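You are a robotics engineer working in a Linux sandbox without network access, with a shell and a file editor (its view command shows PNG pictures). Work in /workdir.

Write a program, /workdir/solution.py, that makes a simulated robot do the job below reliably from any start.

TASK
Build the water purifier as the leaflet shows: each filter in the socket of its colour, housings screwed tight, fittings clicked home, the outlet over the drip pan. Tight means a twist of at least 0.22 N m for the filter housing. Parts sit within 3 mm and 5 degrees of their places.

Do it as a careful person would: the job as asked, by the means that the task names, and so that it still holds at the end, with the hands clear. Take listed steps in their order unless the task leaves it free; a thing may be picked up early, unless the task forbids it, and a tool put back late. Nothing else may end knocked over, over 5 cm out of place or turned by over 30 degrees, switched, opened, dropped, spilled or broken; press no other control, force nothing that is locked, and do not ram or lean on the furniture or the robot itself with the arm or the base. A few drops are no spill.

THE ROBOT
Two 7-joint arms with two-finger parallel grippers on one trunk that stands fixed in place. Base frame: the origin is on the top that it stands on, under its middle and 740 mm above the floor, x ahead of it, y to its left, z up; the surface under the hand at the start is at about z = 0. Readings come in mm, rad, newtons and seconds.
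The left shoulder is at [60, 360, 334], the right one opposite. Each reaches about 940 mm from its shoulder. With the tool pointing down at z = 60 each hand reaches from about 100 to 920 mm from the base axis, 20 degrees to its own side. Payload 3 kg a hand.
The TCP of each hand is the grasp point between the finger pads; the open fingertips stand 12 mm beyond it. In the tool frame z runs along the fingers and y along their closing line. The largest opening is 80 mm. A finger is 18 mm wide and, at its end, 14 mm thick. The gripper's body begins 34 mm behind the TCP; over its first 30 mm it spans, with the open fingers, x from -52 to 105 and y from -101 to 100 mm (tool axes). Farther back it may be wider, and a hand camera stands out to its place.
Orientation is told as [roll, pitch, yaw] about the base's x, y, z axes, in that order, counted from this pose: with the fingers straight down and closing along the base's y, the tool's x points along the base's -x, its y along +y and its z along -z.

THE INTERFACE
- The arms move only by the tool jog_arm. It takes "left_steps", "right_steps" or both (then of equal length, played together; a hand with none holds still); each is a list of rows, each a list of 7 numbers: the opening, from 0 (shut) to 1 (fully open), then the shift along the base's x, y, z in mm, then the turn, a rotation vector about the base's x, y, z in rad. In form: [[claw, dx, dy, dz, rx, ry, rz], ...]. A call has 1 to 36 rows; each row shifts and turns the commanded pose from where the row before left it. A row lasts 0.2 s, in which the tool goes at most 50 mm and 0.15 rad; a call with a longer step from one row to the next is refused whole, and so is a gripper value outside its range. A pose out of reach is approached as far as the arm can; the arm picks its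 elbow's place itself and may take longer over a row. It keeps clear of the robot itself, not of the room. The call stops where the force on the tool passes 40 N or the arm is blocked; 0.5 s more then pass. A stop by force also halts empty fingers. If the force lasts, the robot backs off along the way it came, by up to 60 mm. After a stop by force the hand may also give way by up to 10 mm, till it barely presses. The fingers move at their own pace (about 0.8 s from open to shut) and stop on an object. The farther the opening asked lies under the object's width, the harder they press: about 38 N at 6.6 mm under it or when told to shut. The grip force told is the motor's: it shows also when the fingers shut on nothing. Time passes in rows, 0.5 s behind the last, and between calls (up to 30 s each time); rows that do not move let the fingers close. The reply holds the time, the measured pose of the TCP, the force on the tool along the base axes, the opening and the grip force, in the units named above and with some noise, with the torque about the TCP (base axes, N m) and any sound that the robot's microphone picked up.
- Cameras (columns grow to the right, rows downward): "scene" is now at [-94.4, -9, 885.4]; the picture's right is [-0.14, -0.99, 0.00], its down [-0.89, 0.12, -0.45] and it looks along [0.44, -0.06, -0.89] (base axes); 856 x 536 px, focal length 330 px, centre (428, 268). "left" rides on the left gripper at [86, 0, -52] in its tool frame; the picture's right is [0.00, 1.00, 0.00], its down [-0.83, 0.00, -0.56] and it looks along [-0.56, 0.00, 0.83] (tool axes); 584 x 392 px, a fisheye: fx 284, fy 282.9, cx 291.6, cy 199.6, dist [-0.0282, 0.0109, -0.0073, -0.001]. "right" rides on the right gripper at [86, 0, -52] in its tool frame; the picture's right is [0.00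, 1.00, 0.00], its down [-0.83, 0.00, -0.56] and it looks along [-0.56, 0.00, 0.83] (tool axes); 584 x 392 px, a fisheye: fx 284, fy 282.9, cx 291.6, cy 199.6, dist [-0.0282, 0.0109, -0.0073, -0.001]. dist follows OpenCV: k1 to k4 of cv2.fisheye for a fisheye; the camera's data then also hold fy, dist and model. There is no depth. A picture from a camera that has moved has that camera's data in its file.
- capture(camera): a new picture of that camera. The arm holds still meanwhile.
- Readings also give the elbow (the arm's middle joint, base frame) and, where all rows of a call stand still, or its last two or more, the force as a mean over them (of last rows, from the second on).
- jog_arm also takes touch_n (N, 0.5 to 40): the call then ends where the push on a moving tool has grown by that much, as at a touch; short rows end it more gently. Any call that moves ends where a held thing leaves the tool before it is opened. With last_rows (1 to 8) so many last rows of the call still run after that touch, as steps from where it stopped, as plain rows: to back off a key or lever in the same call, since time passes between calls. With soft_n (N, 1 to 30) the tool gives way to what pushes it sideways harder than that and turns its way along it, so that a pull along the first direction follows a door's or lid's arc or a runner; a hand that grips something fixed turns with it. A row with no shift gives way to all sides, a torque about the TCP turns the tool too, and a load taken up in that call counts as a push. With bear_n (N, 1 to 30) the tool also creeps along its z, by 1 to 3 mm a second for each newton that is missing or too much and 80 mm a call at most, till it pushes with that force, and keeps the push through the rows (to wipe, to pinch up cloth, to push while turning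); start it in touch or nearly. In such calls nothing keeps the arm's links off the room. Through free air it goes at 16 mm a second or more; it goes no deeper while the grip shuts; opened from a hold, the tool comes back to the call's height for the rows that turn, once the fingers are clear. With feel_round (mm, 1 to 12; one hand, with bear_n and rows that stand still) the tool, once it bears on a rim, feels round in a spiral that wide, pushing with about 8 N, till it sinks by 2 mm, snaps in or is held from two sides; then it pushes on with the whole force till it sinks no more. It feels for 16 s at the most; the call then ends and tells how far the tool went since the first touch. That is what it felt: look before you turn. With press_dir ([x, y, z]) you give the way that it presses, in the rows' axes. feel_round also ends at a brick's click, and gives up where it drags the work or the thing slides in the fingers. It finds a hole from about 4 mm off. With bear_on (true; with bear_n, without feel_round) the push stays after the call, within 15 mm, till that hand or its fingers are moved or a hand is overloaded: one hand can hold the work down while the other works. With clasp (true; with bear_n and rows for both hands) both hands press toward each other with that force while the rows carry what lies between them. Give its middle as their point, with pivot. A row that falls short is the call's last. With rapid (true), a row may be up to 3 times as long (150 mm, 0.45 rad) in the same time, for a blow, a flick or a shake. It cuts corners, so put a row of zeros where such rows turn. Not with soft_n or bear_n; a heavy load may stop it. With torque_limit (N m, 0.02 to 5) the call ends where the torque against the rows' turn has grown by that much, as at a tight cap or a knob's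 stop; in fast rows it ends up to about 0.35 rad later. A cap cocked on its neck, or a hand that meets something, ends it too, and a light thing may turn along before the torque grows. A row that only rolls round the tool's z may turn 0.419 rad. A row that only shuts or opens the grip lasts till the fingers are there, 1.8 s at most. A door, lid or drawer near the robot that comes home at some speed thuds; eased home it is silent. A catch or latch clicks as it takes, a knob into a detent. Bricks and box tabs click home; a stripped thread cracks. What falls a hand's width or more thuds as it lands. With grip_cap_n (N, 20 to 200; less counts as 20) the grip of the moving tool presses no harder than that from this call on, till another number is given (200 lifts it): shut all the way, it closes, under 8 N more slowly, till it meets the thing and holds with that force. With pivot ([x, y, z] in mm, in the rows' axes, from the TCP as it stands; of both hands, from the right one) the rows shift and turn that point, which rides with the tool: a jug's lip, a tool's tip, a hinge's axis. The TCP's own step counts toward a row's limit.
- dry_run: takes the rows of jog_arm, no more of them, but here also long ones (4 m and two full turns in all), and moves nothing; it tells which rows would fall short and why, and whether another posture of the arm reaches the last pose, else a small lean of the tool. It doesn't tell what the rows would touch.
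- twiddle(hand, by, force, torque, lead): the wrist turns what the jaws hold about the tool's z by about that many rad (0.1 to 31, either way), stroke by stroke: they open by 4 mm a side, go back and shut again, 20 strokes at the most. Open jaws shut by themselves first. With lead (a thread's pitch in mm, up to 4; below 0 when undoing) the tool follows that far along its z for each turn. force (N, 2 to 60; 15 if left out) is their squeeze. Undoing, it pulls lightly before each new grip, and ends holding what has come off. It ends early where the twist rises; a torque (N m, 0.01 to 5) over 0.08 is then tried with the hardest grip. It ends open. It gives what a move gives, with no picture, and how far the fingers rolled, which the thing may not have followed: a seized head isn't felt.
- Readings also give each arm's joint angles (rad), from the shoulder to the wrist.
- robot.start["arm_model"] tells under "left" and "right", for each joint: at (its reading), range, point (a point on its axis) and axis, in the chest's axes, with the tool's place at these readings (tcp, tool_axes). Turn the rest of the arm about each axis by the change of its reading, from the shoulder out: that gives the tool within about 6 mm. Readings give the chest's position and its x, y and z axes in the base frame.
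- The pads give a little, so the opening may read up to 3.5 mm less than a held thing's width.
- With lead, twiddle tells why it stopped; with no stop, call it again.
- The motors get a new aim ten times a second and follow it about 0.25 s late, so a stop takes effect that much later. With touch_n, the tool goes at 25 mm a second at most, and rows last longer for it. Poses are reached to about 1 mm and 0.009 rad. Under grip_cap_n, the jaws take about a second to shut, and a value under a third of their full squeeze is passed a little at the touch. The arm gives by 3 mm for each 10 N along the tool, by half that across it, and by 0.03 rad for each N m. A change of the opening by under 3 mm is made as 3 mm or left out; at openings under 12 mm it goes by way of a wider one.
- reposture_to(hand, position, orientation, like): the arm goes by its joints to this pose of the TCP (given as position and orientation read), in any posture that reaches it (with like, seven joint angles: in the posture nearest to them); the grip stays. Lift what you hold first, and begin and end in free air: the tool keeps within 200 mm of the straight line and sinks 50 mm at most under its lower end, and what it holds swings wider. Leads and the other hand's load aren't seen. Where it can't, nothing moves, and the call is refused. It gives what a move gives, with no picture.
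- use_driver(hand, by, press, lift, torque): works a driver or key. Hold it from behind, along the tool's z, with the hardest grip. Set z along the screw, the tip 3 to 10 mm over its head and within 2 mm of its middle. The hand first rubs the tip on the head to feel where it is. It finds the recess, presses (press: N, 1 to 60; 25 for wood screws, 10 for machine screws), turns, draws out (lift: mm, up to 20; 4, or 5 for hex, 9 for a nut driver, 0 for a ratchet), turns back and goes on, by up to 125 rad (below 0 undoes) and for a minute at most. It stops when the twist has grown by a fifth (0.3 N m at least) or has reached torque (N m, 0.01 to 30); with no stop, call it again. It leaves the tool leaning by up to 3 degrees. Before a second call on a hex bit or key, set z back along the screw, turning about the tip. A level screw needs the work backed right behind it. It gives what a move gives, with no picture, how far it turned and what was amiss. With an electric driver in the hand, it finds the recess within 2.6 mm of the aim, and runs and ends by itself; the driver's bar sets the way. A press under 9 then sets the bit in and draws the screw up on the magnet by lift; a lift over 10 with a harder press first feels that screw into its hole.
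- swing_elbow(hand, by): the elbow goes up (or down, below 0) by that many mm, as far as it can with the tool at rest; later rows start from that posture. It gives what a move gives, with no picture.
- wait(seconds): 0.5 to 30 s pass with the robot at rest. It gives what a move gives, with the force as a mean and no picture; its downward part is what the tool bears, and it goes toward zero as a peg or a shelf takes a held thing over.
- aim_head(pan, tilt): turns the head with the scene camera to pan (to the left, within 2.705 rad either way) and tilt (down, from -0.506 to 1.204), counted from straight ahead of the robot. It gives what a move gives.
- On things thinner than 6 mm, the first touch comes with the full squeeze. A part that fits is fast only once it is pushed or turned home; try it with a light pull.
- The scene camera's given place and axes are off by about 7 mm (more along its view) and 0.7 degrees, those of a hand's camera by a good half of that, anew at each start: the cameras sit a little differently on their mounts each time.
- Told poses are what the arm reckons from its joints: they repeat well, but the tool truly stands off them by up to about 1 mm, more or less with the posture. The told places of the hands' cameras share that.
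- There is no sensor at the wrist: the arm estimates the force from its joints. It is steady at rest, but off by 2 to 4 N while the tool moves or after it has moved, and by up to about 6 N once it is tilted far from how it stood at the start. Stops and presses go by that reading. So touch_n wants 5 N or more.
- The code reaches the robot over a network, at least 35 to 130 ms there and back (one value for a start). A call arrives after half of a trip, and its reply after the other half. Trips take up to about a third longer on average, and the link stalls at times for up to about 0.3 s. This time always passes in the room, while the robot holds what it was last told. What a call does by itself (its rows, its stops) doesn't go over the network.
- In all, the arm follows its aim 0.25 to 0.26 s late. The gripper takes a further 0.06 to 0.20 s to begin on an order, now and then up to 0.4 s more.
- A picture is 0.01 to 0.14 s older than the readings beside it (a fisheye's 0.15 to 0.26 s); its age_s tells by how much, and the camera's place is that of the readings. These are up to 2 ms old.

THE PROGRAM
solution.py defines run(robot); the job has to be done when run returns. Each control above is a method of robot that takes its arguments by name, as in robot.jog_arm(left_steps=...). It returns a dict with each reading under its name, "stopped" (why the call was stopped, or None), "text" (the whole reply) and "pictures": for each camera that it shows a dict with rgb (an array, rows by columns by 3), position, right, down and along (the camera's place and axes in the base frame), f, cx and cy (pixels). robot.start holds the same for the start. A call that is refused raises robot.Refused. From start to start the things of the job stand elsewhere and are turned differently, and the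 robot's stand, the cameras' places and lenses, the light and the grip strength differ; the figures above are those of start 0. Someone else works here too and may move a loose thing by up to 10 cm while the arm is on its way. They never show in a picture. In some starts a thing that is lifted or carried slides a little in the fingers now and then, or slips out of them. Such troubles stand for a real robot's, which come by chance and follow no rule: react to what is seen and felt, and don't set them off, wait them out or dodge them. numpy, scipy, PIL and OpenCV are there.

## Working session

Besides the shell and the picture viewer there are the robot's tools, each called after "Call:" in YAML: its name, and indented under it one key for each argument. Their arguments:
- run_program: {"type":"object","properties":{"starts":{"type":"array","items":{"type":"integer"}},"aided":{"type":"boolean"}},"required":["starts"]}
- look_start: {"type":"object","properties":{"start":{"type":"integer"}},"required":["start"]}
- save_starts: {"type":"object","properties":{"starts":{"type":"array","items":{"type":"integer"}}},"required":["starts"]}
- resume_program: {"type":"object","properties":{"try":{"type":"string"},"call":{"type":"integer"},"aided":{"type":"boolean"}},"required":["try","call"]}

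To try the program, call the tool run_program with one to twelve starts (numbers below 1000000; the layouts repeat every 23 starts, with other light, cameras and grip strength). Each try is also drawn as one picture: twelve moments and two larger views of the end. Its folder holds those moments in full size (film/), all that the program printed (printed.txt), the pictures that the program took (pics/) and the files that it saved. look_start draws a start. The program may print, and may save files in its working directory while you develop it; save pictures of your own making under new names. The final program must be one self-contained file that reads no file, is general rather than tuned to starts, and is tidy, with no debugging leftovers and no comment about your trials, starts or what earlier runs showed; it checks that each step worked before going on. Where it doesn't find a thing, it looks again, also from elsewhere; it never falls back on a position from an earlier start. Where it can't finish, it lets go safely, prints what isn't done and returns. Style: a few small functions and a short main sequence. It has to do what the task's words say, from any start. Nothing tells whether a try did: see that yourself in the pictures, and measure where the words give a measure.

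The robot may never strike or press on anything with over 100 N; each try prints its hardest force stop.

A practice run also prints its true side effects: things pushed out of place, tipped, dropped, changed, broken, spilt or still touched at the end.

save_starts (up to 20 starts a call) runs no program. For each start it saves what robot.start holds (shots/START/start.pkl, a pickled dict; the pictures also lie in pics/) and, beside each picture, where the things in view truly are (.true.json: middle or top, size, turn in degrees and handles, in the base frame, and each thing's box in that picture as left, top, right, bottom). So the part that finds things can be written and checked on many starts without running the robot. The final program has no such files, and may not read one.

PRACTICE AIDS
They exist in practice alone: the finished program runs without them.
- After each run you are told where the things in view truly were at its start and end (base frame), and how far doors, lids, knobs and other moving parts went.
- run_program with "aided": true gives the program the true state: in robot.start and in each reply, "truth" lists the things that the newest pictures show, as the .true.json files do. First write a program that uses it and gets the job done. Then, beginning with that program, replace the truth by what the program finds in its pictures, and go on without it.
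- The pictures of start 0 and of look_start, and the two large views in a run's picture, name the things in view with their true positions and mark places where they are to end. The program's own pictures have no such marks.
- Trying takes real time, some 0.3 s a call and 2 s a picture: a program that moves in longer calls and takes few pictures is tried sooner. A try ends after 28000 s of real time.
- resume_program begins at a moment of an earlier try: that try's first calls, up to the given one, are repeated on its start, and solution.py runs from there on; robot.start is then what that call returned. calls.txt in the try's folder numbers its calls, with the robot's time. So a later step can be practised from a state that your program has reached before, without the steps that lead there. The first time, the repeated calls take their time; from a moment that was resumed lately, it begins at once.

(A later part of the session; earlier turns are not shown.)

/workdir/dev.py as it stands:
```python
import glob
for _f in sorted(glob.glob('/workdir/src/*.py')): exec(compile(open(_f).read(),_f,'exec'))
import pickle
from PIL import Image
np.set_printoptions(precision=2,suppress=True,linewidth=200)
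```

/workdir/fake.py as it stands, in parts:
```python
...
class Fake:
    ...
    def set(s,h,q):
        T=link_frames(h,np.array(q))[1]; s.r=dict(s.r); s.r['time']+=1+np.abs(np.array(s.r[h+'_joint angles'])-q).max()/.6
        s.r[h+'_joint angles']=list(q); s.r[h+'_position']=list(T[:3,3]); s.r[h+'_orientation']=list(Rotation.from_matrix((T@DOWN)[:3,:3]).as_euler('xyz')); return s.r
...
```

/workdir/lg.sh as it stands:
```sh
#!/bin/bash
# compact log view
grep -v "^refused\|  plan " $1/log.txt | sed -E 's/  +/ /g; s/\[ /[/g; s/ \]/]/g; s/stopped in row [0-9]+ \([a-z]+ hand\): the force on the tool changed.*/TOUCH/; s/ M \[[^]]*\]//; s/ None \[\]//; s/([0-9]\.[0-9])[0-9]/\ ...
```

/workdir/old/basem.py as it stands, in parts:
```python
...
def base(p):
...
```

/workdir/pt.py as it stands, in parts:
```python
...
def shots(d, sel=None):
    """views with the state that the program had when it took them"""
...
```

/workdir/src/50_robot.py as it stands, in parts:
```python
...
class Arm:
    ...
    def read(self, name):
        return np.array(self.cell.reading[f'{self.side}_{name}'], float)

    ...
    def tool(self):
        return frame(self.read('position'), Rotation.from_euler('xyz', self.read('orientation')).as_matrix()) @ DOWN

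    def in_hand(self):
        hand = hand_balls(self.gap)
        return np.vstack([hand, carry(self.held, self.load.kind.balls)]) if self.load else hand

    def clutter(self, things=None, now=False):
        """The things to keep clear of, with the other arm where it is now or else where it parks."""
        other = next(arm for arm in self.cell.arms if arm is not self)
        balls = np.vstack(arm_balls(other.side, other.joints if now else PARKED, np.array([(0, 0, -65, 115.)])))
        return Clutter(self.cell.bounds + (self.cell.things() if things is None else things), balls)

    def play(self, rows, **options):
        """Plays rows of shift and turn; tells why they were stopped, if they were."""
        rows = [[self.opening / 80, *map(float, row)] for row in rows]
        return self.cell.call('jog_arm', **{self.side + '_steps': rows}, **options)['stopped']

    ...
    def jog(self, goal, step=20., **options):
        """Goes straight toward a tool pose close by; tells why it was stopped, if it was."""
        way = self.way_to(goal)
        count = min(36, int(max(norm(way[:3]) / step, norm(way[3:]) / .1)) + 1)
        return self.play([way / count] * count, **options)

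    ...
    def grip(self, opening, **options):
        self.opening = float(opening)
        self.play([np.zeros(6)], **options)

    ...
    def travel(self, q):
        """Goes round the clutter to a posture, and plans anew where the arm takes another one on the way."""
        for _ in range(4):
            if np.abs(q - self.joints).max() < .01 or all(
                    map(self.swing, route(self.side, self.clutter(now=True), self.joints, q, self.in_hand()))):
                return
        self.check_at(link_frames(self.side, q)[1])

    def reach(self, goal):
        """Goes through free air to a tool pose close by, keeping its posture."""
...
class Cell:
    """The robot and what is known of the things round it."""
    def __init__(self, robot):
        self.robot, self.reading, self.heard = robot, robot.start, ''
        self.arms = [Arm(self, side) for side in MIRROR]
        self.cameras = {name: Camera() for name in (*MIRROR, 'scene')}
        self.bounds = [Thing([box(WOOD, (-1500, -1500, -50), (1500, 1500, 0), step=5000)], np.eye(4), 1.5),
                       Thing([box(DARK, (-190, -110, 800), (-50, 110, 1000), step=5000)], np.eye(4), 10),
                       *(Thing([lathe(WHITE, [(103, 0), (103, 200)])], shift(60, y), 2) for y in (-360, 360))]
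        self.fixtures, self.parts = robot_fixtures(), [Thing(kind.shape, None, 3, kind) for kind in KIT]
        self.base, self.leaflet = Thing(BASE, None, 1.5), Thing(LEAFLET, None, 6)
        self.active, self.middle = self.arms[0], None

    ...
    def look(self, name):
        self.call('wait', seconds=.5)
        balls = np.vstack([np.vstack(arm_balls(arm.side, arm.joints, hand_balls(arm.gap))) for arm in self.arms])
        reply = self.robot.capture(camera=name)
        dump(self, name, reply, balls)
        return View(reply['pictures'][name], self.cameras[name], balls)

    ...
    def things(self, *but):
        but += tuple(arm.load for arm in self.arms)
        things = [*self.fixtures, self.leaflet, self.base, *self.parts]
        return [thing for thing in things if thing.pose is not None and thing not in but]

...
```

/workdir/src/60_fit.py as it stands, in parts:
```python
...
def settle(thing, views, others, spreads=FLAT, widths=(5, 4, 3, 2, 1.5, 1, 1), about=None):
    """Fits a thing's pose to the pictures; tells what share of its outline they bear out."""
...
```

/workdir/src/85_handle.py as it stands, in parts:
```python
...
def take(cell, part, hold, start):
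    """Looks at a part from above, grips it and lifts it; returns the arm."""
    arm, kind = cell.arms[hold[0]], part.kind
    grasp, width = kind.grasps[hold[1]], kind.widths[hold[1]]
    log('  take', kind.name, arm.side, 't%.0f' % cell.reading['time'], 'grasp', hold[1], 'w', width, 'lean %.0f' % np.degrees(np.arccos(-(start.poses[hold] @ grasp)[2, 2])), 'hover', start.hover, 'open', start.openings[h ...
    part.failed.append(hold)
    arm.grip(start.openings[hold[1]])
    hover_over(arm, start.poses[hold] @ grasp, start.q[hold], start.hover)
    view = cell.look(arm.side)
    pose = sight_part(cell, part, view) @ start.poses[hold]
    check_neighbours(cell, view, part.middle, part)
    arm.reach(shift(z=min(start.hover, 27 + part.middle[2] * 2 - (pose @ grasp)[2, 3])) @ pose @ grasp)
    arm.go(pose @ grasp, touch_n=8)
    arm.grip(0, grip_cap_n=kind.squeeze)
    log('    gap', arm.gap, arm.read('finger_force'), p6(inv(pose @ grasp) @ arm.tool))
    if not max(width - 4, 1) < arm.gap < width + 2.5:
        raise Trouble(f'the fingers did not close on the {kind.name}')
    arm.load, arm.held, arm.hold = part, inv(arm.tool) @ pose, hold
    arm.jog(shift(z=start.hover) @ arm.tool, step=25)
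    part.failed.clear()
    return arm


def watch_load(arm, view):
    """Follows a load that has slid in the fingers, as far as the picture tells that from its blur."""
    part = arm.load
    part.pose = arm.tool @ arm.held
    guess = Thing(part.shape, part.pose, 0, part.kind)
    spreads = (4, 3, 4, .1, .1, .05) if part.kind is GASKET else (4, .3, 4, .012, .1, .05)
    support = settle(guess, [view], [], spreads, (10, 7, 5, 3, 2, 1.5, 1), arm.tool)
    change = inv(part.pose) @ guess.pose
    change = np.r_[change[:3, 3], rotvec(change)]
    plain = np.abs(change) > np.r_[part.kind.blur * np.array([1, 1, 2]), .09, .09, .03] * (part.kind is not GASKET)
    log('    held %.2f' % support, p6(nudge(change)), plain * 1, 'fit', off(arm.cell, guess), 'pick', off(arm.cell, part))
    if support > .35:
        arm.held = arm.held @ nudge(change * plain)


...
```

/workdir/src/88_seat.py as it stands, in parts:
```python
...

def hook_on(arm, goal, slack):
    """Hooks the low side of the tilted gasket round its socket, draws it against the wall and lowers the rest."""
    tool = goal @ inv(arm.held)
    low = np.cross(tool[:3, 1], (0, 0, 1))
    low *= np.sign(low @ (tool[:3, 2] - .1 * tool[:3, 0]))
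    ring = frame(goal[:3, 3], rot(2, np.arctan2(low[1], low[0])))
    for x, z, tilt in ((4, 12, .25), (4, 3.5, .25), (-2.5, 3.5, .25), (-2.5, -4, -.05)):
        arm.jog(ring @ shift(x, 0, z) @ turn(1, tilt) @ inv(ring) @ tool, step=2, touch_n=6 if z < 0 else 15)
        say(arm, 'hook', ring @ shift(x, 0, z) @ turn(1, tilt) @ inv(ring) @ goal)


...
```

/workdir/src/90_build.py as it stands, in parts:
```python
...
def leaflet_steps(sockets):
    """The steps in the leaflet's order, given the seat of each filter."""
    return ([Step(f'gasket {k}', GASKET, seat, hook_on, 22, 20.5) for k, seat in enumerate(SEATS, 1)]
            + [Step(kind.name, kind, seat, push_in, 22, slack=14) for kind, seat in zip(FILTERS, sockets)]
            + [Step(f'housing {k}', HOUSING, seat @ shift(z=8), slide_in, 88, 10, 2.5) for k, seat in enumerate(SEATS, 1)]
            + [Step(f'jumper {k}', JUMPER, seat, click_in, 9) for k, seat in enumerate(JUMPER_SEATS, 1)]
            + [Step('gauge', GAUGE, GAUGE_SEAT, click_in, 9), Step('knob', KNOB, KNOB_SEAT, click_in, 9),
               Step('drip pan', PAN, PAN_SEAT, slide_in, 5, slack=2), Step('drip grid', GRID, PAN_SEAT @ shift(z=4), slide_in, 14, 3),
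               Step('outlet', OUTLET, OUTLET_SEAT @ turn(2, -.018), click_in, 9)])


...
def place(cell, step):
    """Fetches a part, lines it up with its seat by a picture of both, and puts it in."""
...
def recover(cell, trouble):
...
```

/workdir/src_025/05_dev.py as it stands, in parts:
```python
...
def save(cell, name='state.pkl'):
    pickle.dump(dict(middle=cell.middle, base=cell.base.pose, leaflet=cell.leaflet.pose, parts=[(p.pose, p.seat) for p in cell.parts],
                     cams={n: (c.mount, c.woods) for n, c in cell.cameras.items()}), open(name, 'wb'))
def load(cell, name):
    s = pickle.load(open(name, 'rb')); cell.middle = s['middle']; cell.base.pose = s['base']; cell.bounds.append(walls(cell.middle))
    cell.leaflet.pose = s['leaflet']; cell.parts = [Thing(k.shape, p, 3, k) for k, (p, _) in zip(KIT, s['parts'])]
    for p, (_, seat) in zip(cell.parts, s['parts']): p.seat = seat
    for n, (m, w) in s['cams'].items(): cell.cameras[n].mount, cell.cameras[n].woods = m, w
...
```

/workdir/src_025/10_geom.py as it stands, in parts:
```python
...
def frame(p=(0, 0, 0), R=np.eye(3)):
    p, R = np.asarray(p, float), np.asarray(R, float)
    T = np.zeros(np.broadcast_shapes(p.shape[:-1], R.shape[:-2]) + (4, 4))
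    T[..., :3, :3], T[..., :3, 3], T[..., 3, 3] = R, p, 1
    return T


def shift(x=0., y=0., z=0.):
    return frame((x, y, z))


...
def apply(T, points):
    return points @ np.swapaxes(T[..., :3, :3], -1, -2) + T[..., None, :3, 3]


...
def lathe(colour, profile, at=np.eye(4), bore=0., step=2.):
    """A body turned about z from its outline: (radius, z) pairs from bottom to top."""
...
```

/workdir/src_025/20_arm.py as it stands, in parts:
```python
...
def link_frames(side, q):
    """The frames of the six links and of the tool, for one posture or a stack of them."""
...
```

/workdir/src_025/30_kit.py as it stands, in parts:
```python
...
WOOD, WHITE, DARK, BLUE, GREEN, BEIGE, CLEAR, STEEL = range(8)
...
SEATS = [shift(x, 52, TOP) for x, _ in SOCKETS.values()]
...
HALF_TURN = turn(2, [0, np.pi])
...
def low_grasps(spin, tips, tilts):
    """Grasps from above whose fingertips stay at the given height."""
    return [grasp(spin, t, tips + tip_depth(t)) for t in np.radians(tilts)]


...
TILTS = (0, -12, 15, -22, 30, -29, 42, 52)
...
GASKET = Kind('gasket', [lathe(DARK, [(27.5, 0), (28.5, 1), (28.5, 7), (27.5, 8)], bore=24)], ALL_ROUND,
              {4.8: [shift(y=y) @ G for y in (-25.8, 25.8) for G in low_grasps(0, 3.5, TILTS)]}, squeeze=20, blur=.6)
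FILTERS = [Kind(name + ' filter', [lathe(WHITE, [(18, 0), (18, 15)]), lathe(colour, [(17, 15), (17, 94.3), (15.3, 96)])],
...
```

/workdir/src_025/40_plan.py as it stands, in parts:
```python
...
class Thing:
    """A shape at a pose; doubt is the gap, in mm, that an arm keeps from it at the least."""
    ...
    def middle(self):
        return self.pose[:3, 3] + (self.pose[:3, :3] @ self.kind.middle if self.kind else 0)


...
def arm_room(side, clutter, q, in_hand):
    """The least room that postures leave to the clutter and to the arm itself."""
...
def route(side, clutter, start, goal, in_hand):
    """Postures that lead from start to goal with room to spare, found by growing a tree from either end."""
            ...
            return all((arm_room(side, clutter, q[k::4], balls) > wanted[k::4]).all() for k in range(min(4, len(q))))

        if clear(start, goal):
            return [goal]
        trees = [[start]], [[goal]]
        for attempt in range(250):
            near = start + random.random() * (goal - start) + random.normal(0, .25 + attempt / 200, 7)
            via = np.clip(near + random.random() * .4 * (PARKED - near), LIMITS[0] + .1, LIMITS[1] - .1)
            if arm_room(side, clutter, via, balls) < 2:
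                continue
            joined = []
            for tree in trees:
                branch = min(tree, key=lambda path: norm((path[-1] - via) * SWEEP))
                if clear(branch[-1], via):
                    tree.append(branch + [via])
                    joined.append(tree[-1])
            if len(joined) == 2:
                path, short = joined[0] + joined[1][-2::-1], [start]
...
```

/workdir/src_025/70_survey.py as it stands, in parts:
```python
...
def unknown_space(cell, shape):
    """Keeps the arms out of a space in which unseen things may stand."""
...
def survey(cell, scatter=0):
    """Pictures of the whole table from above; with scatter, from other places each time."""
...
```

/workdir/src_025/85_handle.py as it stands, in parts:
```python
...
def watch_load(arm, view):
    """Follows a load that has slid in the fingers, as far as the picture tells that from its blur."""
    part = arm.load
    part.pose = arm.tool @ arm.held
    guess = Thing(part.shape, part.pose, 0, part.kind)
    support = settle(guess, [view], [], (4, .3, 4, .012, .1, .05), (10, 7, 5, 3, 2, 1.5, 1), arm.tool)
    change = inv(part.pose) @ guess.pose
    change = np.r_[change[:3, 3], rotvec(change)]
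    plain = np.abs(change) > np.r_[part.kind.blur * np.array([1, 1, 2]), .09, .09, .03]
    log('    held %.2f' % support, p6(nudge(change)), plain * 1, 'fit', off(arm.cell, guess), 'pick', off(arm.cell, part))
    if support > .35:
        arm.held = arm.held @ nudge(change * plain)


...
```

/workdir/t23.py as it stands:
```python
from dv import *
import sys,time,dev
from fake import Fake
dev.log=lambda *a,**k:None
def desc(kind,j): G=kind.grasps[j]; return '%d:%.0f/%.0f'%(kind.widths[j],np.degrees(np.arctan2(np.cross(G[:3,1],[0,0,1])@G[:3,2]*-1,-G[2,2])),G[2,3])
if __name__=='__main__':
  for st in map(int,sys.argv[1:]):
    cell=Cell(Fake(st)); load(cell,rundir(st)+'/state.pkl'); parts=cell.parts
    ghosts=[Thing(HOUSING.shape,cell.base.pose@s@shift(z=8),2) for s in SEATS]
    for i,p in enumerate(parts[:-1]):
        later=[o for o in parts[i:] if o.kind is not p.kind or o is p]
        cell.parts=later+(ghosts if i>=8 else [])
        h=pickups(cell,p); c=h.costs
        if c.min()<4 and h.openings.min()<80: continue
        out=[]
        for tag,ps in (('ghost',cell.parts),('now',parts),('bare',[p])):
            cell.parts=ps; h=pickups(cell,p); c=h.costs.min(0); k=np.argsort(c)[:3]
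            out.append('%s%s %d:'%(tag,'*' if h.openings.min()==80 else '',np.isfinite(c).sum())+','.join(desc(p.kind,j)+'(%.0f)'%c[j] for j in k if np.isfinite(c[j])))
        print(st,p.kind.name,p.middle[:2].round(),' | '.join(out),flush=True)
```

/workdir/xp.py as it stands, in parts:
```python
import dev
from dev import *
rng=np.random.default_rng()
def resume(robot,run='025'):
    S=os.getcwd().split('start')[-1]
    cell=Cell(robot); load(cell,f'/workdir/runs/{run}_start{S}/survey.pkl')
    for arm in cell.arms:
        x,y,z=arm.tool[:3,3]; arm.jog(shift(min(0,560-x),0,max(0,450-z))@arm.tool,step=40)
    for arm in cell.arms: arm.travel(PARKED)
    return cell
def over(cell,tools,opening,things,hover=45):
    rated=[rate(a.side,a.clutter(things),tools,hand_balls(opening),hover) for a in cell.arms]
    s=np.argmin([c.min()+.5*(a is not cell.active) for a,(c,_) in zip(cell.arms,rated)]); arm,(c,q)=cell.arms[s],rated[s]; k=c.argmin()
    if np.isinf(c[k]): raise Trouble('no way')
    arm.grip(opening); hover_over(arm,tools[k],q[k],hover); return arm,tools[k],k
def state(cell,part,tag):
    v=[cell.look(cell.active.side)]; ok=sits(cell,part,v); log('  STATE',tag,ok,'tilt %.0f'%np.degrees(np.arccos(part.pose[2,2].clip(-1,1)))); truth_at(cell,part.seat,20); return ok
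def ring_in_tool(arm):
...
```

```bash
cd /workdir; for s in 34 29 27 43; do echo == $s; ./lg.sh runs/027_start$s 140 | grep 'STATE\|truth\|INHAND\|TRY\|!!\| at \[\|held \|close' | sed 's/fit err.*//;s/yaw [-0-9.]* //; s/\[1 1 1 1 1 1\]//' ; done
```

```text
== 34
 INHAND 20 4.8 [0. -25.8 11.2] 0 pick [-0.8 -25.3 11.4]
 held 0.9 [1.1 -1.4 -1.3 -2.3 -1.5 -0.]  
 close 0.5 [-1.0 -0.7 0.1]
 TRY (0, 0) [-0.8 0.] [-0.4 0.6 1.7] F [0. -0.1 -0.3] True [0.1 -25. 11.5] 0
 TRY (0, -1.5) [-0.7 -1.4] [-0.9 -1.3 -1.3] F [-0.4 -0.4 0.5] True [-0.2 -25.2 11.2] 0
 TRY (-1.5, 0) [-1.1 1.] [-1.4 1.2 1.6] F [0.2 1.9 0.8] True [0.2 -25.7 10.5] 3
 TRY (0, 0) [0.5 -0.3] [0. 0.3 1.6] F [0.3 0.2 0.9] True [-0.1 -25.8 10.3] 2
 STATE placed True tilt 0
 truth gasket [0.0 -0.2 4.0] tilt 0 [40.0, 48.0]
 INHAND 200 4.4 [-0.1 -25.4 10.6] 0 pick [-0.7 -25.2 11.]
 held 0.7 [0.7 -0.6 -1.0 -2.2 -0.9 -0.]  
 close 0.6 [-0.5 -0.5 0.4]
 TRY (0, 0) [-0.3 0.9] [0.2 0.5 1.7] F [-0.4 0. -0.4] True [-0.4 -25.4 11.2] 0
 TRY (-1.5, 0) [-1.8 0.4] [-1. 0.5 1.] F [-1.9 -1.5 0.9] True [-0.4 -25.4 9.9] 2
 TRY (2.5, 0) [2.9 0.1] [2.8 0.1 -0.8] F [0.2 -0.7 0.6] True [0.1 -25. 9.7] 2
 TRY (0, 0) [-0.1 0.6] [-0.7 -0.3 1.6] F [0.4 0.3 3.2] True [0.3 -24.6 10.3] 1
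 STATE placed True tilt 0
 truth gasket [-0.9 -0.3 4.0] tilt 0 [40.0, 48.0]
 INHAND 20 4.8 [0.1 -25.2 11.9] 0 pick [-0.5 -25.9 11.6]
 held 0.8 [1.4 0.7 -0.3 -1.9 -1.1 0.]  
 close 0.7 [0.3 0.2 0.7]
 TRY (0, 0) [0.3 -0.5] [0.3 -0.4 2.4] F [0.9 -0.3 0.4] True [0.2 -25.3 10.5] 2
 TRY (-1.5, 0) [-1.8 -0.3] [-1.6 -0.1 1.1] F [0.4 0.3 -1.6] True [0. -25.6 9.6] 3
 TRY (2.5, 0) [2.3 0.2] [1.7 0.1 2.4] F [-1.7 -1.2 -2.3] False [-0.5 -25. 9.6] 4
 TRY (0, 0) [-0.3 -0.2] [-0.1 0.2 2.4] F [0.6 -0.6 1.5] True [-0.1 -25.4 9.5] 4
 STATE placed True tilt 0
 truth gasket [0.0 -0.4 3.9] tilt 0 [40.0, 48.0]
!! the fingers did not close on the gasket
== 29
 INHAND 20 4.8 [0.5 24.3 11.2] 0 pick [-0.4 25.5 11.5]
 held 0.8 [-0.1 0.5 -0.5 1.5 -0.9 0.]  
 close 0.7 [-0.6 0.2 0.6]
 TRY (0, 0) [-0.7 -0.8] [-0.4 -0.9 2.4] F [2. -0.9 -6.2] False [0.2 24.9 11.3] 0
 TRY (0, -1.5) [0.2 -2.3] [-0.5 -1.9 2.4] F [0.2 -0.5 -2.2] True [0.6 24.5 10.5] 3
 TRY (1.5, 0) [1.3 -0.1] [0.8 -0.6 1.2] F [-1.1 -0.1 -1.9] True [0.3 25. 10.5] 2
 TRY (0, 0) [-0. 0.3] [0.2 0.1 2.3] F [0.3 -1.2 -1.6] True [0.1 24.9 10.3] 2
 STATE placed True tilt 0
 truth gasket [-0.3 0.5 3.9] tilt 0 [40.0, 48.0]
 INHAND 200 4.4 [-0.1 -26.3 10.7] 0 pick [0.1 -25.6 11.4]
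 held 0.6 [0.9 -0.0 0.3 -1.2 -1.4 0.]  
 close 0.6 [0.3 -0.1 0.3]
 TRY (0, 0) [0.4 -0.2] [-0.2 -0.2 1.8] F [1.3 0.1 -1.3] True [0.1 -25.8 10.6] 0
 TRY (2.5, 0) [2.6 0.2] [2.6 0.7 0.4] F [-0.4 0.1 -0.2] True [0.2 -25.3 9.8] 2
 TRY (1.5, 0) [0.7 -0.6] [0.7 -0.1 2.] F [0.9 -0.6 -2.2] True [-0.1 -25.2 10.2] 1
 TRY (0, 0) [1.4 0.4] [0.4 0.2 1.7] F [0.1 -1.3 -0.5] True [0.3 -25.5 10.7] 2
 STATE placed True tilt 0
 truth gasket [-0.3 0.1 3.9] tilt 0 [40.0, 48.0]
 INHAND 20 4.8 [-0. 25.4 11.2] 0 pick [-0.5 25.8 11.7]
 held 0.8 [0.0 0.6 0.2 1.3 -1.1 0.]  
 close 0.6 [0.1 -0.2 0.4]
 TRY (0, 0) [-0.3 -0.4] [-0.5 -0. 2.4] F [2.2 -0.5 -1.3] True [-0.1 25.3 11.3] 0
 TRY (-2.5, 0) [-2.8 0.] [-2.3 0. -0.8] F [0.4 -1.5 0.8] True [0.2 25.6 10.6] 2
 TRY (1.5, 0) [1.5 0.2] [0.7 -0.5 2.2] F [-0.4 -0.3 -2.5] True [-0.4 26.3 10.5] 3
 TRY (0, 0) [-0.9 -0.2] [-1.3 -0. 1.4] F [0.2 0.3 -0.2] True [0. 26.2 10.3] 2
 STATE placed True tilt 0
 truth gasket [0.6 0.7 3.9] tilt 0 [40.0, 48.0]
 held 0.8 [-1.8 0.0 0.3 -3.8 -1.3 0.]  
 INHAND 200 4.4 [0.1 -25.5 12.2] 0 pick [-0.1 -26.8 11.6]
 held 0.8 [0.2 1.1 -0.5 -1.2 -1.2 0.]  
 close 0.7 [0.3 -0.1 0.8]
 TRY (0, 0) [-0.4 -0.7] [-0.4 -1.1 2.7] F [-0.1 -0.3 -1.9] True [-0.5 -25.1 11.4] 2
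 TRY (0, -2.5) [0. -2.2] [-0.5 -2.3 2.5] F [-0.1 -0.4 -2.1] True [0.4 -25.6 11.6] 1
 TRY (0, -1.5) [-0.7 -2.3] [-0.4 -2.3 2.5] F [-0.3 -0.5 -1.3] True [0. -24.7 12.5] 1
 TRY (0, 0) [-0.4 0.3] [-0.1 -0.1 2.1] F [-0.8 -2.4 -0.6] True [-0. -25.5 11.2] 3
 STATE placed True tilt 0
 truth gasket [0.6 -0.6 3.8] tilt 0 [40.0, 48.0]
== 27
 INHAND 20 4.9 [0.2 -25.4 11.9] 0 pick [-0.6 -25.2 11.6]
 held 0.7 [0.1 -1.1 -0.5 -1.2 -1.6 -0.]  
 close 0.7 [0.1 0.4 0.6]
 TRY (0, 0) [0.2 -0.4] [0.5 -0.4 0.4] F [-0. 0.2 -0.5] True [-0.3 -25.7 11.5] 0
 TRY (0, 2.5) [0.1 2.9] [-0.2 2.3 2.4] F [-0.1 0.2 -4.7] False [-0.4 -25.2 10.6] 3
 TRY (-1.5, 0) [-1.5 0.3] [-1.8 0.5 -0.1] F [-1.3 1.2 -0.1] True [0.2 -25.4 10.9] 3
 TRY (0, 0) [0.7 0.7] [0.4 0.4 2.3] F [-0.4 0.9 -1.6] True [0.2 -25.2 10.6] 3
 STATE placed True tilt 0
 truth gasket [0.6 0.2 3.9] tilt 0 [40.0, 48.0]
 INHAND 200 4.6 [-0.3 25. 11.3] 0 pick [-1.1 25.5 10.9]
 held 0.7 [0.8 1.4 -1.5 2.8 -0.7 -0.]  
 close 0.7 [-0.3 1.1 0.2]
 TRY (0, 0) [0.1 0.1] [-0.4 -0.3 1.5] F [1. -2.8 0.] True [-0. 25.1 11.3] 0
 TRY (-1.5, 0) [-1. -0.] [-1.5 -0.2 -0.3] F [3.7 -3.3 0.1] True [0.2 25.3 11.] 0
 TRY (-2.5, 0) [-3. -0.1] [-2.8 -0.1 -0.8] F [1.3 -2.9 -1.9] True [0.4 25.4 10.5] 1
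 TRY (0, 0) [0.1 -0.1] [0.3 -0.3 1.4] F [1.3 -1.4 -0.5] True [-0.5 25.2 10.3] 1
 STATE placed True tilt 0
 truth gasket [-0.3 0.1 3.8] tilt 0 [40.0, 48.0]
 INHAND 20 4.6 [-0.3 -25.5 12.2] 0 pick [-0.1 -26.4 11.9]
 held 0.8 [0.7 -0.3 0.0 -1.4 -1.2 0.]  
 close 0.6 [-0.4 -0.7 0.2]
 TRY (0, 0) [0.5 -0.1] [0.5 -0.2 2.6] F [-1.3 1.5 -0.1] True [0.3 -25.5 11.3] 0
 TRY (1.5, 0) [1.3 0.5] [1.4 -0.3 0.9] F [-0.8 1.8 0.5] True [0.4 -25.3 10.8] 4
 TRY (0, 2.5) [-0.7 2.5] [-0.1 2.2 2.4] F [-0.6 0.4 0.1] True [0.6 -26.1 9.3] 5
 TRY (0, 0) [0.7 0.2] [0.4 -0.3 2.5] F [-0.2 1.4 -5.8] False [0.4 -25.3 10.5] 3
 STATE placed True tilt 0
 truth gasket [-0.2 0.9 3.8] tilt 0 [40.0, 48.0]
 held 0.8 [-0.2 1. 0.0 1.2 -1. -0.]  
 INHAND 200 4.6 [-0.3 25.5 12.] 0 pick [-0.3 24.9 11.4]
 held 0.8 [0.2 0.7 -0.9 1.5 -0.8 -0.]  
 close 0.7 [-0.3 0.1 -0.0]
 TRY (0, 0) [-1.1 -0.1] [-1.2 -0.2 0.6] F [-0.3 1.7 -1.7] True [-0.4 25.6 10.4] 2
 TRY (-1.5, 0) [-1.8 0.1] [-1.3 -0.3 -0.2] F [-0.2 0.5 -1.8] True [0.1 25.8 11.1] 1
 TRY (0, 1.5) [-0.9 1.1] [-0.7 1.2 -1.5] F [-0. 0.8 -1.4] True [-0.2 25.1 11.5] 1
 TRY (0, 0) [-0.3 0.5] [-0.9 0.1 1.6] F [-0.4 1.1 -1.1] True [-0.5 25.4 11.4] 1
 STATE placed True tilt 0
 truth gasket [-0.2 0.7 3.7] tilt 0 [40.0, 48.0]
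== 43
 INHAND 20 4.7 [0.8 -25.5 11.7] 0 pick [0.2 -25.3 11.4]
 held 0.8 [1.4 -0.5 -0.8 -1.8 -1.4 0.]  
 close 0.6 [-0.3 -0.7 0.2]
 TRY (0, 0) [0.3 -0.8] [0.2 -0.4 1.8] F [1.3 1.7 -2.] True [0.3 -25.1 11.2] 0
 TRY (2.5, 0) [2.5 -0.6] [2.6 -0.1 -1.1] F [1.8 0.9 -1.9] True [-0.1 -25.1 11.3] 2
 TRY (0, -1.5) [0.3 -1.7] [0. -0.7 -0.2] F [0.3 4. -2.9] True [-0.4 -25.2 10.4] 2
 TRY (0, 0) [0.1 0.1] [0.7 0.4 1.7] F [1.2 1.9 -1.6] True [-0.2 -25.8 10.3] 1
 STATE placed True tilt 0
 truth gasket [0.5 -0.5 4.0] tilt 0 [40.0, 48.0]
 INHAND 200 4.3 [0.2 -25.5 11.3] 0 pick [-0.1 -26. 10.8]
 held 0.7 [1.3 0.5 -1.3 -2.4 -1.0 0.]  
 close 0.6 [-0.1 -0.0 0.3]
 TRY (0, 0) [0.4 -0.5] [0.2 -0.5 1.4] F [1.5 -0.1 -1.7] True [0.2 -25.5 11.] 0
 TRY (0, -2.5) [-0.4 -2.9] [-0.3 -3.3 -1.3] F [0.8 1.2 -1.9] True [-0.6 -25.4 10.9] 0
 TRY (0, 1.5) [-0. 1.7] [-0.4 1.5 1.2] F [0.1 0.6 -2.1] True [0.1 -25.2 9.5] 3
 TRY (0, 0) [-0.1 -0.5] [-0.1 0.4 1.4] F [0.9 3.6 -2.1] True [-0. -25.6 10.1] 2
 STATE placed False tilt 14
 truth gasket [0.5 -0.4 18.] tilt 13 [45.0, 71.0]
 at [29.2 -0.0 39.3]
 STATE poked False tilt 10
 truth gasket [0.5 -0.4 18.] tilt 10 [48.0, 68.0]
 INHAND 20 4.7 [-0.8 25.5 11.2] 0 pick [0.9 25.1 11.4]
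 held 0.6 [1.6 0.8 0.1 1.7 -1.4 -0.]  
 close 0.7 [-0.6 -0.6 0.3]
 TRY (0, 0) [0.4 0.1] [0.3 -0.3 1.8] F [2.1 -1.3 -1.3] True [-0.2 26. 9.3] 2
 TRY (0, -1.5) [0.2 -1.9] [-0.1 -1.8 1.9] F [0.4 0.5 -0.8] True [0.1 26. 9.4] 3
 TRY (2.5, 0) [3. 0.2] [1.9 -0. 1.7] F [-1.5 -1.4 -0.7] True [-0.4 25.7 9.6] 2
 TRY (0, 0) [0.4 -0.] [-0. -0.1 1.3] F [1.3 0.1 -0.7] True [-0. 25.7 10.] 3
 STATE placed False tilt 12
 truth gasket [-0.4 -0.3 18.9] tilt 14 [46.0, 72.0]
 at [28.9 -0.2 42.1]
 STATE poked False tilt 12
 truth gasket [-0.4 -0.3 18.9] tilt 14 [46.0, 72.0]
!! the gasket is not where it was
 held 0.7 [-3.1 0.8 2.2 1.7 2.3 -0.]  
 INHAND 200 4.3 [-0.6 -26.1 11.8] 0 pick [-0.5 -26.1 12.]
 held 0.9 [0.6 0.4 -0.5 -1.7 -0.9 0.]  
 close 0.7 [-0.2 0.1 0.8]
 TRY (0, 0) [0.3 -0.3] [-0.3 -0.2 3.1] F [0.8 -2.5 -4.6] True [-0. -26. 10.4] 3
 TRY (0, -1.5) [-0.1 -1.3] [-0.2 -1.8 3.3] F [0.5 1.3 -2.] True [-0.3 -25.9 11.1] 2
 TRY (1.5, 0) [1.3 -0.] [1.1 0.3 1.7] F [0.2 1.4 -1.3] True [-0.4 -26. 10.7] 3
 TRY (0, 0) [0.1 0.3] [-0.2 -0.5 3.2] F [-0. 1.4 -4.3] False [0.2 -25.8 10.1] 3
 STATE placed False tilt 8
 truth gasket [0.5 -0.6 14.9] tilt 8 [47.0, 64.0]
 at [28.9 0.1 35.0]
 STATE poked True tilt 0
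 truth gasket [1.5 -0.6 3.9] tilt 0 [40.0, 48.0]
```

```bash
cd /workdir; cat > t44.py <<'E'
from pt import *
for S in (34,29,27,43):
    d=f'runs/027_start{S}'; ref=None
    for v in shots(d,lambda r:r['tag'] and r['tag'][0] in('above','down') and r['loads']):
        if not v.load: continue
        side=np.sign(v.held[1,3]); nominal=frame((0,25.4*side,15.4),v.held[:3,:3])
        g=Thing(GASKET.shape,v.tool@nominal,0,GASKET)
        others=[] if v.tag=='above' else [Thing(BASE[1:5],v.base.pose,1)]
        s=settle(g,[v],others,(1,1,2,.06,.06,.001),(5,3,2,1.5,1,1),frame(g.middle,v.tool[:3,:3]))
        h=inv(v.tool)@g.pose; c=apply(h,GASKET.middle[None])[0]-(0,25.4*side,11.4); n=np.degrees(h[:2,2])
        t=min((t for t in v.truth if t['name']=='gasket'),key=lambda t:norm(t['centre']-v.tool[:3,3]))
        tc=apply(inv(v.tool),np.array([t['centre']],float))[0]
        if v.tag=='above': ref=(c,n); print(S,'side',side,'above %.2f'%s,c.round(1),n.round(1)); k=0
        else:
            k+=1
            if k<=2: print('    ',v.tag[5:],'%.2f'%s,(c-ref[0]).round(1),(n-ref[1]).round(1),'| true tilt',t['tilt'],'dz %.1f'%(tc[2]-11.4))
E
python t44.py; ./lg.sh runs/027_start34 200 | tail -12
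```

```text
34 side -1.0 above 0.89 [-0.8 -0.4  0. ] [1.7 1.3]
     (0, 0) 0.88 [ 0.3  0.  -0.1] [-1.  -0.5] | true tilt 0 dz 0.1
     (0, -1.5) 0.87 [ 0.1  0.1 -0.3] [-1.   0.1] | true tilt 0 dz -0.2
34 side -1.0 above 0.72 [-1.2 -0.1  0.3] [1.2 1.7]
     (0, 0) 0.69 [ 0.7  0.1 -1. ] [-0.7 -0.9] | true tilt 0 dz -0.2
     (-1.5, 0) 0.64 [ 0.6  0.1 -1.3] [-1.2  1.7] | true tilt 2 dz -1.5
34 side -1.0 above 0.87 [-1.4  0.6  0.2] [0.9 1.3]
     (0, 0) 0.85 [ 0.4  0.2 -1. ] [-0.2  2.3] | true tilt 2 dz -0.9
     (-1.5, 0) 0.85 [ 0.4  0.1 -2.3] [0.1 2.7] | true tilt 3 dz -1.8
29 side 1.0 above 0.88 [-0.2  0.5  0.5] [ 0.9 -1.4]
     (0, 0) 0.88 [-0.2 -0.1 -0.3] [-0.3  0.2] | true tilt 0 dz -0.1
     (0, -1.5) 0.88 [ 0.3 -0.1 -2.2] [ 1.3 -1.6] | true tilt 3 dz -0.9
29 side -1.0 above 0.68 [-0.6  0.  -0.6] [1.8 1. ]
     (0, 0) 0.66 [ 0.2 -0.2  0.5] [-0.8  0.1] | true tilt 0 dz -0.8
     (2.5, 0) 0.66 [-0.  -0.2 -0.2] [-0.2  2.1] | true tilt 2 dz -1.6
29 side 1.0 above 0.85 [-0.3  0.9 -0.1] [ 1.2 -1.3]
     (0, 0) 0.86 [-0.  -0.1  0.3] [-0.5  0.5] | true tilt 0 dz -0.1
     (-2.5, 0) 0.88 [-0.  -0.1 -0.6] [-1.2 -1.3] | true tilt 2 dz -0.8
29 side -1.0 above 0.87 [-0.1 -0.1  0.7] [1.1 1.2]
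     (0, 0) 0.89 [-0.   0.2 -0.7] [-0.6  1.6] | true tilt 2 dz 0.0
     (0, -2.5) 0.89 [-0.   0.2 -0.1] [-1.2 -0.5] | true tilt 1 dz 0.2
27 side -1.0 above 0.78 [-0.5 -0.7  0.6] [1.5 1. ]
     (0, 0) 0.77 [ 0.1 -0.1 -0.5] [-0.2 -0. ] | true tilt 0 dz 0.1
     (0, 2.5) 0.82 [ 0.3  0.2 -1.4] [0.1 3.4] | true tilt 3 dz -0.8
27 side 1.0 above 0.76 [-1.1  0.8  0.1] [ 0.3 -1.8]
     (0, 0) 0.64 [ 0.4 -0.6 -0.6] [-0.4  1. ] | true tilt 0 dz -0.1
     (-1.5, 0) 0.65 [ 0.3 -0.3 -0.9] [0.3 0.1] | true tilt 0 dz -0.4
27 side -1.0 above 0.87 [-0.5 -1.2  0.2] [1.1 1.2]
     (0, 0) 0.90 [ 0.  -0.1  0.4] [-0.3  0. ] | true tilt 0 dz -0.1
     (1.5, 0) 0.84 [ 0.2  0.6 -1.7] [1.8 3.1] | true tilt 4 dz -0.6
27 side 1.0 above 0.83 [-0.4  0.1  0.8] [ 0.7 -1.4]
     (0, 0) 0.84 [ 0.4 -0.1 -1.4] [-0.2 -1.3] | true tilt 2 dz -1.0
     (-1.5, 0) 0.83 [ 0.2  0.2 -1.1] [-0.3 -1.1] | true tilt 1 dz -0.3
43 side -1.0 above 0.82 [-0.6  0.   0.3] [1.1 1.3]
     (0, 0) 0.84 [ 0.1  0.1 -0.6] [ 0.  -0.4] | true tilt 0 dz -0.2
     (2.5, 0) 0.82 [ 0.  -0.2 -0.5] [0.6 1.2] | true tilt 2 dz -0.1
43 side -1.0 above 0.73 [-0.9  0.4  0.2] [1.  1.7]
     (0, 0) 0.73 [ 0.1 -0.1 -1. ] [-0.5  0.2] | true tilt 0 dz -0.4
     (0, -2.5) 0.76 [-0.2 -0.1 -0.1] [-0.1  1.3] | true tilt 0 dz -0.5
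43 side 1.0 above 0.66 [-0.4  0.3 -0.4] [ 1.7 -1.2]
     (0, 0) 0.67 [ 0.2 -0.1 -1.3] [-1.4 -0. ] | true tilt 2 dz -2.1
     (0, -1.5) 0.69 [ 0.3 -0.3 -1.6] [-0.4 -1.2] | true tilt 3 dz -2.0
43 side -1.0 above 0.90 [-0.8 -0.   0.9] [0.8 1.7]
     (0, 0) 0.87 [ 0.2 -0.4 -1.6] [0.7 2.6] | true tilt 3 dz -1.0
     (0, -1.5) 0.89 [ 0.2 -0.3 -1.1] [0.8 2.4] | true tilt 2 dz -0.3
 take gasket right t159 grasp 4 w 4.8 lean 30 hover 90 open 19.8
 sight gasket [0.9] [-0.0 0.4 0.0] err [0.2 -0.1 0.]
 gap 0.0 29.1 [-0.4 -0.3 0.9 -0.1 0.0 0.3]
!! the fingers did not close on the gasket
 refind base 0.9 [-0.2 -0.3 -0.0 0. -0.0 0.0]
 true [-0. -0.2] -0.1
 posture [0.4 -1.3 0.5 1.3 -0.4 1.3 -1.1] [0.3 -1.6 0.8 1.5 -0.1 0.7 -0.6] [0.7 -0.6 1.5 1.4 -1.5 1.4 -0.1]
 posture [0.2 -1.2 1.5 1.9 -0.0 1.1 -0.6] [0.4 -1.6 1.2 1.6 0.0 1.6 -0.0] [0.5 -0.9 1.7 1.5 -0.5 1.8 0.4]
 posture [0.5 -0.9 1.7 1.5 -0.5 1.8 0.4] [0.4 -1.2 1.0 1.5 -0.3 1.4 0.2] [0.6 -0.6 1.5 1.4 -1.1 1.8 0.5]
 posture [0.6 -0.6 1.5 1.4 -1.1 1.8 0.5] [0.9 -1.0 1.4 1.7 -0.5 2.1 1.0] [0.9 -0.6 1.7 1.6 -0.7 2.3 1.3]
 posture [0.9 -0.6 1.7 1.6 -0.7 2.3 1.3] [1.0 -1.2 0.7 2.3 -0.8 2.0 0.5] [1.5 -0.8 0.6 2.2 -0.9 2.4 0.8]
 missed by [355.8 -138.4 39.8 0.8 0.6 -0.0]
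```

```bash
cd /workdir; cat > t45.py <<'E'
from pt import *
def el(q):
    L,T=link_frames('right',np.array(q)); return L[3][:3,3].round(),L[4][:3,3].round(),T[:3,3].round()
for f in sorted(glob.glob('runs/02[3-7]_start*/log.txt')):
    for l in open(f):
        if l.startswith('  posture'):
            a,b,c=[np.array(x.split(),float) for x in re.findall(r'\[([^\]]*)\]',l)]
            print(f[5:16],'asked',b,*el(b),'got',c[:3],el(c)[0])
E2=[]
for f in glob.glob('runs/025_start*/p[0-9]*.pkl')[::2]:
    r=pickle.load(open(f,'rb'))['reading']
    for s in MIRROR: E2.append(np.r_[el(r[s+'_joint angles'])[0],r[s+'_joint angles']])
E2=np.unique(np.round(E2,1),axis=0); print(len(E2),E2.min(0),E2.max(0)); print(E2[:6])
E
python t45.py; grep -h "^refused" runs/025_start*/log.txt | wc -l
```

```text
025_start34 asked [ 0.14 -0.86 -0.63  2.39  1.2   0.55 -0.67] [-127. -435.  591.] [ 236. -576.  642.] [ 459. -605.  632.] got [-0.48 -0.64 -0.27] [ -61. -322.  635.]
025_start34 asked [ 1.17 -1.49 -0.08  2.94  2.1  -0.47 -0.07] [ -54. -646.  441.] [ 102. -310.  569.] [ 294. -225.  489.] got [ 0.92 -1.43 -0.18] [-111. -609.  459.]
025_start5/ asked [ 1.07 -1.53  0.64  2.37  0.24  0.89  0.39] [-134. -611.  413.] [-195. -317.  666.] [-144. -100.  695.] got [ 2.11 -0.93  0.38] [ 140. -554.  584.]
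025_start5/ asked [ 1.35 -1.13  0.69  1.32 -0.03  1.9   0.49] [ -48. -601.  526.] [-276. -594.  846.] [-267. -372.  809.] got [ 1.91 -0.6   1.03] [  41. -519.  619.]
025_start5/ asked [ 0.69 -1.35  0.18  1.42 -0.8   1.83  0.34] [-173. -534.  482.] [-259. -519.  865.] [ -40. -529.  914.] got [ 1.11 -1.2   0.5 ] [ -95. -583.  516.]
025_start5/ asked [ 1.19 -1.02  0.8   1.95 -0.    0.55  1.3 ] [ -84. -560.  548.] [-269. -274.  744.] [-336.  -67.  800.] got [ 1.69 -0.67  0.65] [  28. -510.  622.]
026_start43 asked [ 0.23 -1.57  0.17  2.25 -0.53  1.8   0.2 ] [-251. -418.  416.] [ -92. -320.  761.] [ 105. -403.  691.] got [ 2.2  -0.98  0.21] [ 174. -546.  577.]
026_start43 asked [ 1.73 -0.6   0.9   1.7  -0.42  1.31  1.18] [  18. -505.  624.] [-314. -373.  788.] [-392. -176.  713.] got [ 2.57 -0.28  0.43] [  54. -397.  658.]
027_start34 asked [ 0.32 -1.63  0.8   1.57 -0.12  0.78 -0.65] [-261. -404.  373.] [-441. -174.  635.] [-417.  -15.  792.] got [ 0.73 -0.66  1.58] [-140. -428.  583.]
027_start34 asked [ 0.47 -1.63  1.25  1.62  0.05  1.65 -0.03] [-258. -434.  341.] [-488. -138.  460.] [-323.   14.  481.] got [ 0.53 -0.96  1.71] [-210. -424.  506.]
027_start34 asked [ 0.43 -1.29  1.07  1.51 -0.38  1.43  0.24] [-236. -416.  460.] [-421. -136.  663.] [-272.   17.  735.] got [ 0.61 -0.65  1.56] [-143. -402.  586.]
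027_start34 asked [ 0.94 -1.09  1.44  1.73 -0.52  2.14  1.03] [-168. -534.  490.] [-479. -300.  545.] [-290. -179.  548.] got [ 0.93 -0.66  1.72] [-127. -474.  576.]
027_start34 asked [ 1.05 -1.23  0.75  2.31 -0.82  2.01  0.52] [-127. -573.  497.] [-194. -224.  664.] [  31. -224.  659.] got [ 1.58 -0.83  0.61] [  14. -548.  597.]
414 [-215.  -504.   374.    -1.8   -1.1   -1.8    0.7   -2.5   -0.5   -2.9] [333.  -67.  661.    2.6   1.3   1.8   3.    2.6   2.3   1.7]
[[-215.  -485.   459.     0.2   -1.1   -1.8    2.7    2.6   -0.5   -1.1]
 [-171.  -304.   558.     2.6    0.8    1.7    3.    -0.3    1.4    0.8]
 [-137.  -364.   595.     0.    -0.9   -0.     2.1   -0.     1.3    0. ]
 [-137.  -362.   595.     0.    -0.9   -0.     2.1   -0.     1.3    0. ]
 [-137.  -361.   594.     0.    -0.9   -0.     2.1    0.     1.3   -0. ]
 [-137.  -361.   595.     0.    -0.9   -0.     2.1   -0.     1.3    0. ]]
161
```

```bash
cd /workdir; cat > t46.py <<'E'
from t23 import *
import fake,time
d='runs/027_start34'; r0=pickle.load(open(sorted(glob.glob(d+'/p[0-9]*.pkl'))[-1],'rb'))
r=Fake(34); cell=Cell(r); load(cell,'runs/025_start34/survey.pkl')
for p,(pose,seat) in zip(cell.parts,r0['parts']): p.pose,p.seat=pose,seat
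for s in MIRROR: cell.reading=r.set(s,np.array(r0['reading'][s+'_joint angles'])); print(s,r0['reading'][s+'_joint angles'],r0['reading'][s+'_position'])
arm=cell.arms[0]
with unknown_space(cell,[lathe(WOOD,[(140,0),(140,105)],frame((153,244,0)))]):
  for k in range(8):
    t=time.time()
    try: P=route('right',arm.clutter(now=True),arm.joints,PARKED,arm.in_hand()); print('%.1fs'%(time.time()-t),[link_frames('right',q)[1][:3,3].round().tolist() for q in P])
    except Trouble as e: print(e)
E
python t46.py 2>&1 | tail -12; sed -n 1,30p fake.py
```

```text
Traceback (most recent call last):
  File "/workdir/t46.py", line 4, in <module>
    r=Fake(34); cell=Cell(r); load(cell,'runs/025_start34/survey.pkl')
  File "/workdir/fake.py", line 6, in __init__
    s.start=pickle.load(open(f'/workdir/shots/{n}/start.pkl','rb')); s.r=dict(s.start); s.r['stopped']=None
                        ~~~~^^^^^^^^^^^^^^^^^^^^^^^^^^^^^^^^^^^^^^
FileNotFoundError: [Errno 2] No such file or directory: '/workdir/shots/34/start.pkl'
# kinematic stand-in for the robot: catches coding errors before a real try
from dev import *
class Fake:
    class Refused(Exception): pass
    def __init__(s,n):
        s.start=pickle.load(open(f'/workdir/shots/{n}/start.pkl','rb')); s.r=dict(s.start); s.r['stopped']=None
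    def set(s,h,q):
        T=link_frames(h,np.array(q))[1]; s.r=dict(s.r); s.r['time']+=1+np.abs(np.array(s.r[h+'_joint angles'])-q).max()/.6
        s.r[h+'_joint angles']=list(q); s.r[h+'_position']=list(T[:3,3]); s.r[h+'_orientation']=list(Rotation.from_matrix((T@DOWN)[:3,:3]).as_euler('xyz')); return s.r
    def reposture_to(s,hand,position,orientation,like): return s.set(hand,like)
    def jog_arm(s,**k):
        for h in MIRROR:
            for row in k.get(h+'_steps',[]):
                q=np.array(s.r[h+'_joint angles']); T=link_frames(h,q)[1]; T=frame(T[:3,3]+row[1:4],nudge([0,0,0,*row[4:]])[:3,:3]@T[:3,:3])
                s.set(h,follow(h,q,T)[0]); s.r[h+'_finger_gap']=row[0]*80
        return s.r
    def aim_head(s,**k): return s.r
    def wait(s,**k): return s.r
    def capture(s,camera): return s.start
```

```bash
cd /workdir; sed -i 's/Fake(34)/Fake(11)/' t46.py; python t46.py 2>&1 | tail -12; tail -14 runs/027_start34/calls.txt | tr '\n' ';'
```

```text
right [-0.033, -0.941, 1.913, 2.238, -0.11, 0.675, -1.323] [0.2, 179.7, 163.0]
left [0.005, -0.899, -0.002, 2.101, 0.0, 1.299, -0.002] [386.8, 359.4, 697.2]
0.5s [[-553.0, -162.0, 442.0], [-112.0, -299.0, 1105.0], [386.0, -360.0, 698.0]]
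0.2s [[-549.0, 141.0, 104.0], [-200.0, -383.0, 880.0], [386.0, -360.0, 698.0]]
0.5s [[-525.0, 75.0, 541.0], [-279.0, -323.0, 919.0], [386.0, -360.0, 698.0]]
0.4s [[-437.0, 51.0, 794.0], [-404.0, -266.0, 876.0], [290.0, -295.0, 867.0], [386.0, -360.0, 698.0]]
0.7s [[-671.0, -138.0, 591.0], [-715.0, -556.0, 742.0], [386.0, -360.0, 698.0]]
0.5s [[-439.0, -105.0, 850.0], [-78.0, -339.0, 1048.0], [386.0, -360.0, 698.0]]
0.6s [[-423.0, -8.0, 576.0], [-222.0, -300.0, 1139.0], [386.0, -360.0, 698.0]]
0.4s [[-534.0, -359.0, 713.0], [54.0, -325.0, 765.0], [386.0, -360.0, 698.0]]
167 209.0 s reposture_to;168 210.8 s reposture_to;169 213.0 s reposture_to;170 214.1 s reposture_to;171 217.3 s reposture_to;172 219.1 s reposture_to;173 221.0 s reposture_to;174 222.1 s wait;175 222.2 s capture;176 224.3 s reposture_to;177 226.6 s reposture_to;178 228.5 s reposture_to;179 230.6 s reposture_to;180 233.4 s reposture_to;
```

```bash
cd /workdir; python - <<'E'
def sub(f,a,b):
    s=open(f).read(); assert s.count(a)==1,(f,a,s.count(a)); open(f,'w').write(s.replace(a,b))
sub('src/50_robot.py','''Thing([box(DARK, (-190, -110, 800), (-50, 110, 1000), step=5000)], np.eye(4), 10),''',
'''Thing([box(DARK, (-1500, -110, 800), (-50, 110, 1000), step=5000),
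                              box(DARK, (-1500, -30, 0), (-60, 30, 1500), step=5000)], np.eye(4), 10),''')
sub('src/40_plan.py','''            if arm_room(side, clutter, via, balls) < 2:
''','''            links, tool = link_frames(side, via)
            if spare and (tool[0, 3] < 0 or links[3][2, 3] < 480) or arm_room(side, clutter, via, balls) < 2:
''')
sub('src/88_seat.py',open('src/88_seat.py').read().split('def hook_on')[1].split('def tap')[0].join(['def hook_on','']),'''def slip_on(arm, goal, slack):
    """Lowers a gasket round its socket till the fingertips all but meet the rim."""
    for z in (3, 1, -1.2):
        arm.reach(shift(z=z) @ goal @ inv(arm.held))
        say(arm, 'slip', goal)


''')
sub('src/90_build.py','hook_on, 22','slip_on, 22')
sub('src/85_handle.py','''    arm.load, arm.held, arm.hold = part, inv(arm.tool) @ pose, hold
''','''    arm.load, arm.held, arm.hold = part, inv(arm.tool) @ pose, hold
    if kind is GASKET:
        arm.held = inv(grasp)
''')
sub('src/85_handle.py','''    spreads = (4, 3, 4, .1, .1, .05) if part.kind is GASKET else (4, .3, 4, .012, .1, .05)
    support = settle(guess, [view], [], spreads, (10, 7, 5, 3, 2, 1.5, 1), arm.tool)
''','''    support = settle(guess, [view], [], (4, .3, 4, .012, .1, .05), (10, 7, 5, 3, 2, 1.5, 1), arm.tool)
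''')
sub('src/85_handle.py',''', .09, .09, .03] * (part.kind is not GASKET)
''',''', .09, .09, .03]
''')
sub('src/30_kit.py','''for y in (-25.8, 25.8) for G in low_grasps(0, 3.5, TILTS)]}, squeeze=20, blur=.6)''','''for y in (-25.3, 25.3) for G in low_grasps(0, 3.5, TILTS)]}, squeeze=20, blur=2)''')
E
cat > solution.py <<'E'
import sys; sys.path.insert(0,'/workdir')
from xp import *
def wrong(arm,goal,slack):
    TAG[:]=['down']; slip_on(arm,goal,slack); arm.cell.look(arm.side); log('  TRY',*ring_in_tool(arm)); TAG[:]=[]
    arm.reach(shift(z=5)@arm.tool)
    a=rng.uniform(0,6.28); e=rng.uniform(1.5,3.2)*np.array([np.cos(a),np.sin(a),0]); tool=goal@inv(arm.held)
    log('    error in tool', (inv(tool)[:3,:3]@e).round(1))
    for z in (4,0): arm.jog(shift(z=z)@frame(e)@tool)
def poke(cell,part):
    seat=cell.base.pose@part.seat; n=part.pose[:3,2]
    F=frame(seat[:3,3],rot(2,np.arctan2(-n[1],-n[0])))
    tools=F@shift(18+9,0,42+12)@HALF_TURN@DOWN
    arm,tool,k=over(cell,tools,0,cell.things(part),30)
    arm.reach(tool)
    arm.jog(shift(z=-22)@tool,step=2,touch_n=6); a=p6(inv(F)@arm.tool)[:3]-(9,0,12)
    arm.play([np.zeros(6)]*2+[np.r_[F[:3,0]*.85,0,0,0]]*8+[np.zeros(6)]*4,bear_n=10)
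    log('    at',a,p6(inv(F)@arm.tool)[:3]-(9,0,12),inv(F)[:3,:3]@arm.read('force'),(cell.reading['stopped'] or '')[:40])
    arm.jog(shift(z=70)@arm.tool); arm.grip(20)
def run(robot):
    cell=resume(robot); steps=leaflet_steps(SEATS)[:4]
    for k,st in enumerate(steps):
        st.put_in=wrong
        try:
          for _ in range(3):
            try:
                log('STEP',st.name); place(cell,st); ok=state(cell,st.part,'placed')
                for j in range(3):
                    if not ok and st.part.pose[2,2]<.998:
                        poke(cell,st.part); ok=state(cell,st.part,'poked')
                break
            except Trouble as t:
                log('!!',t); recover(cell,t)
        except Trouble as t: log('!!!',t)
    save(cell)
    for arm in cell.arms: arm.travel(PARKED)
E
python -c "import solution"
```

```text
(no output)
```

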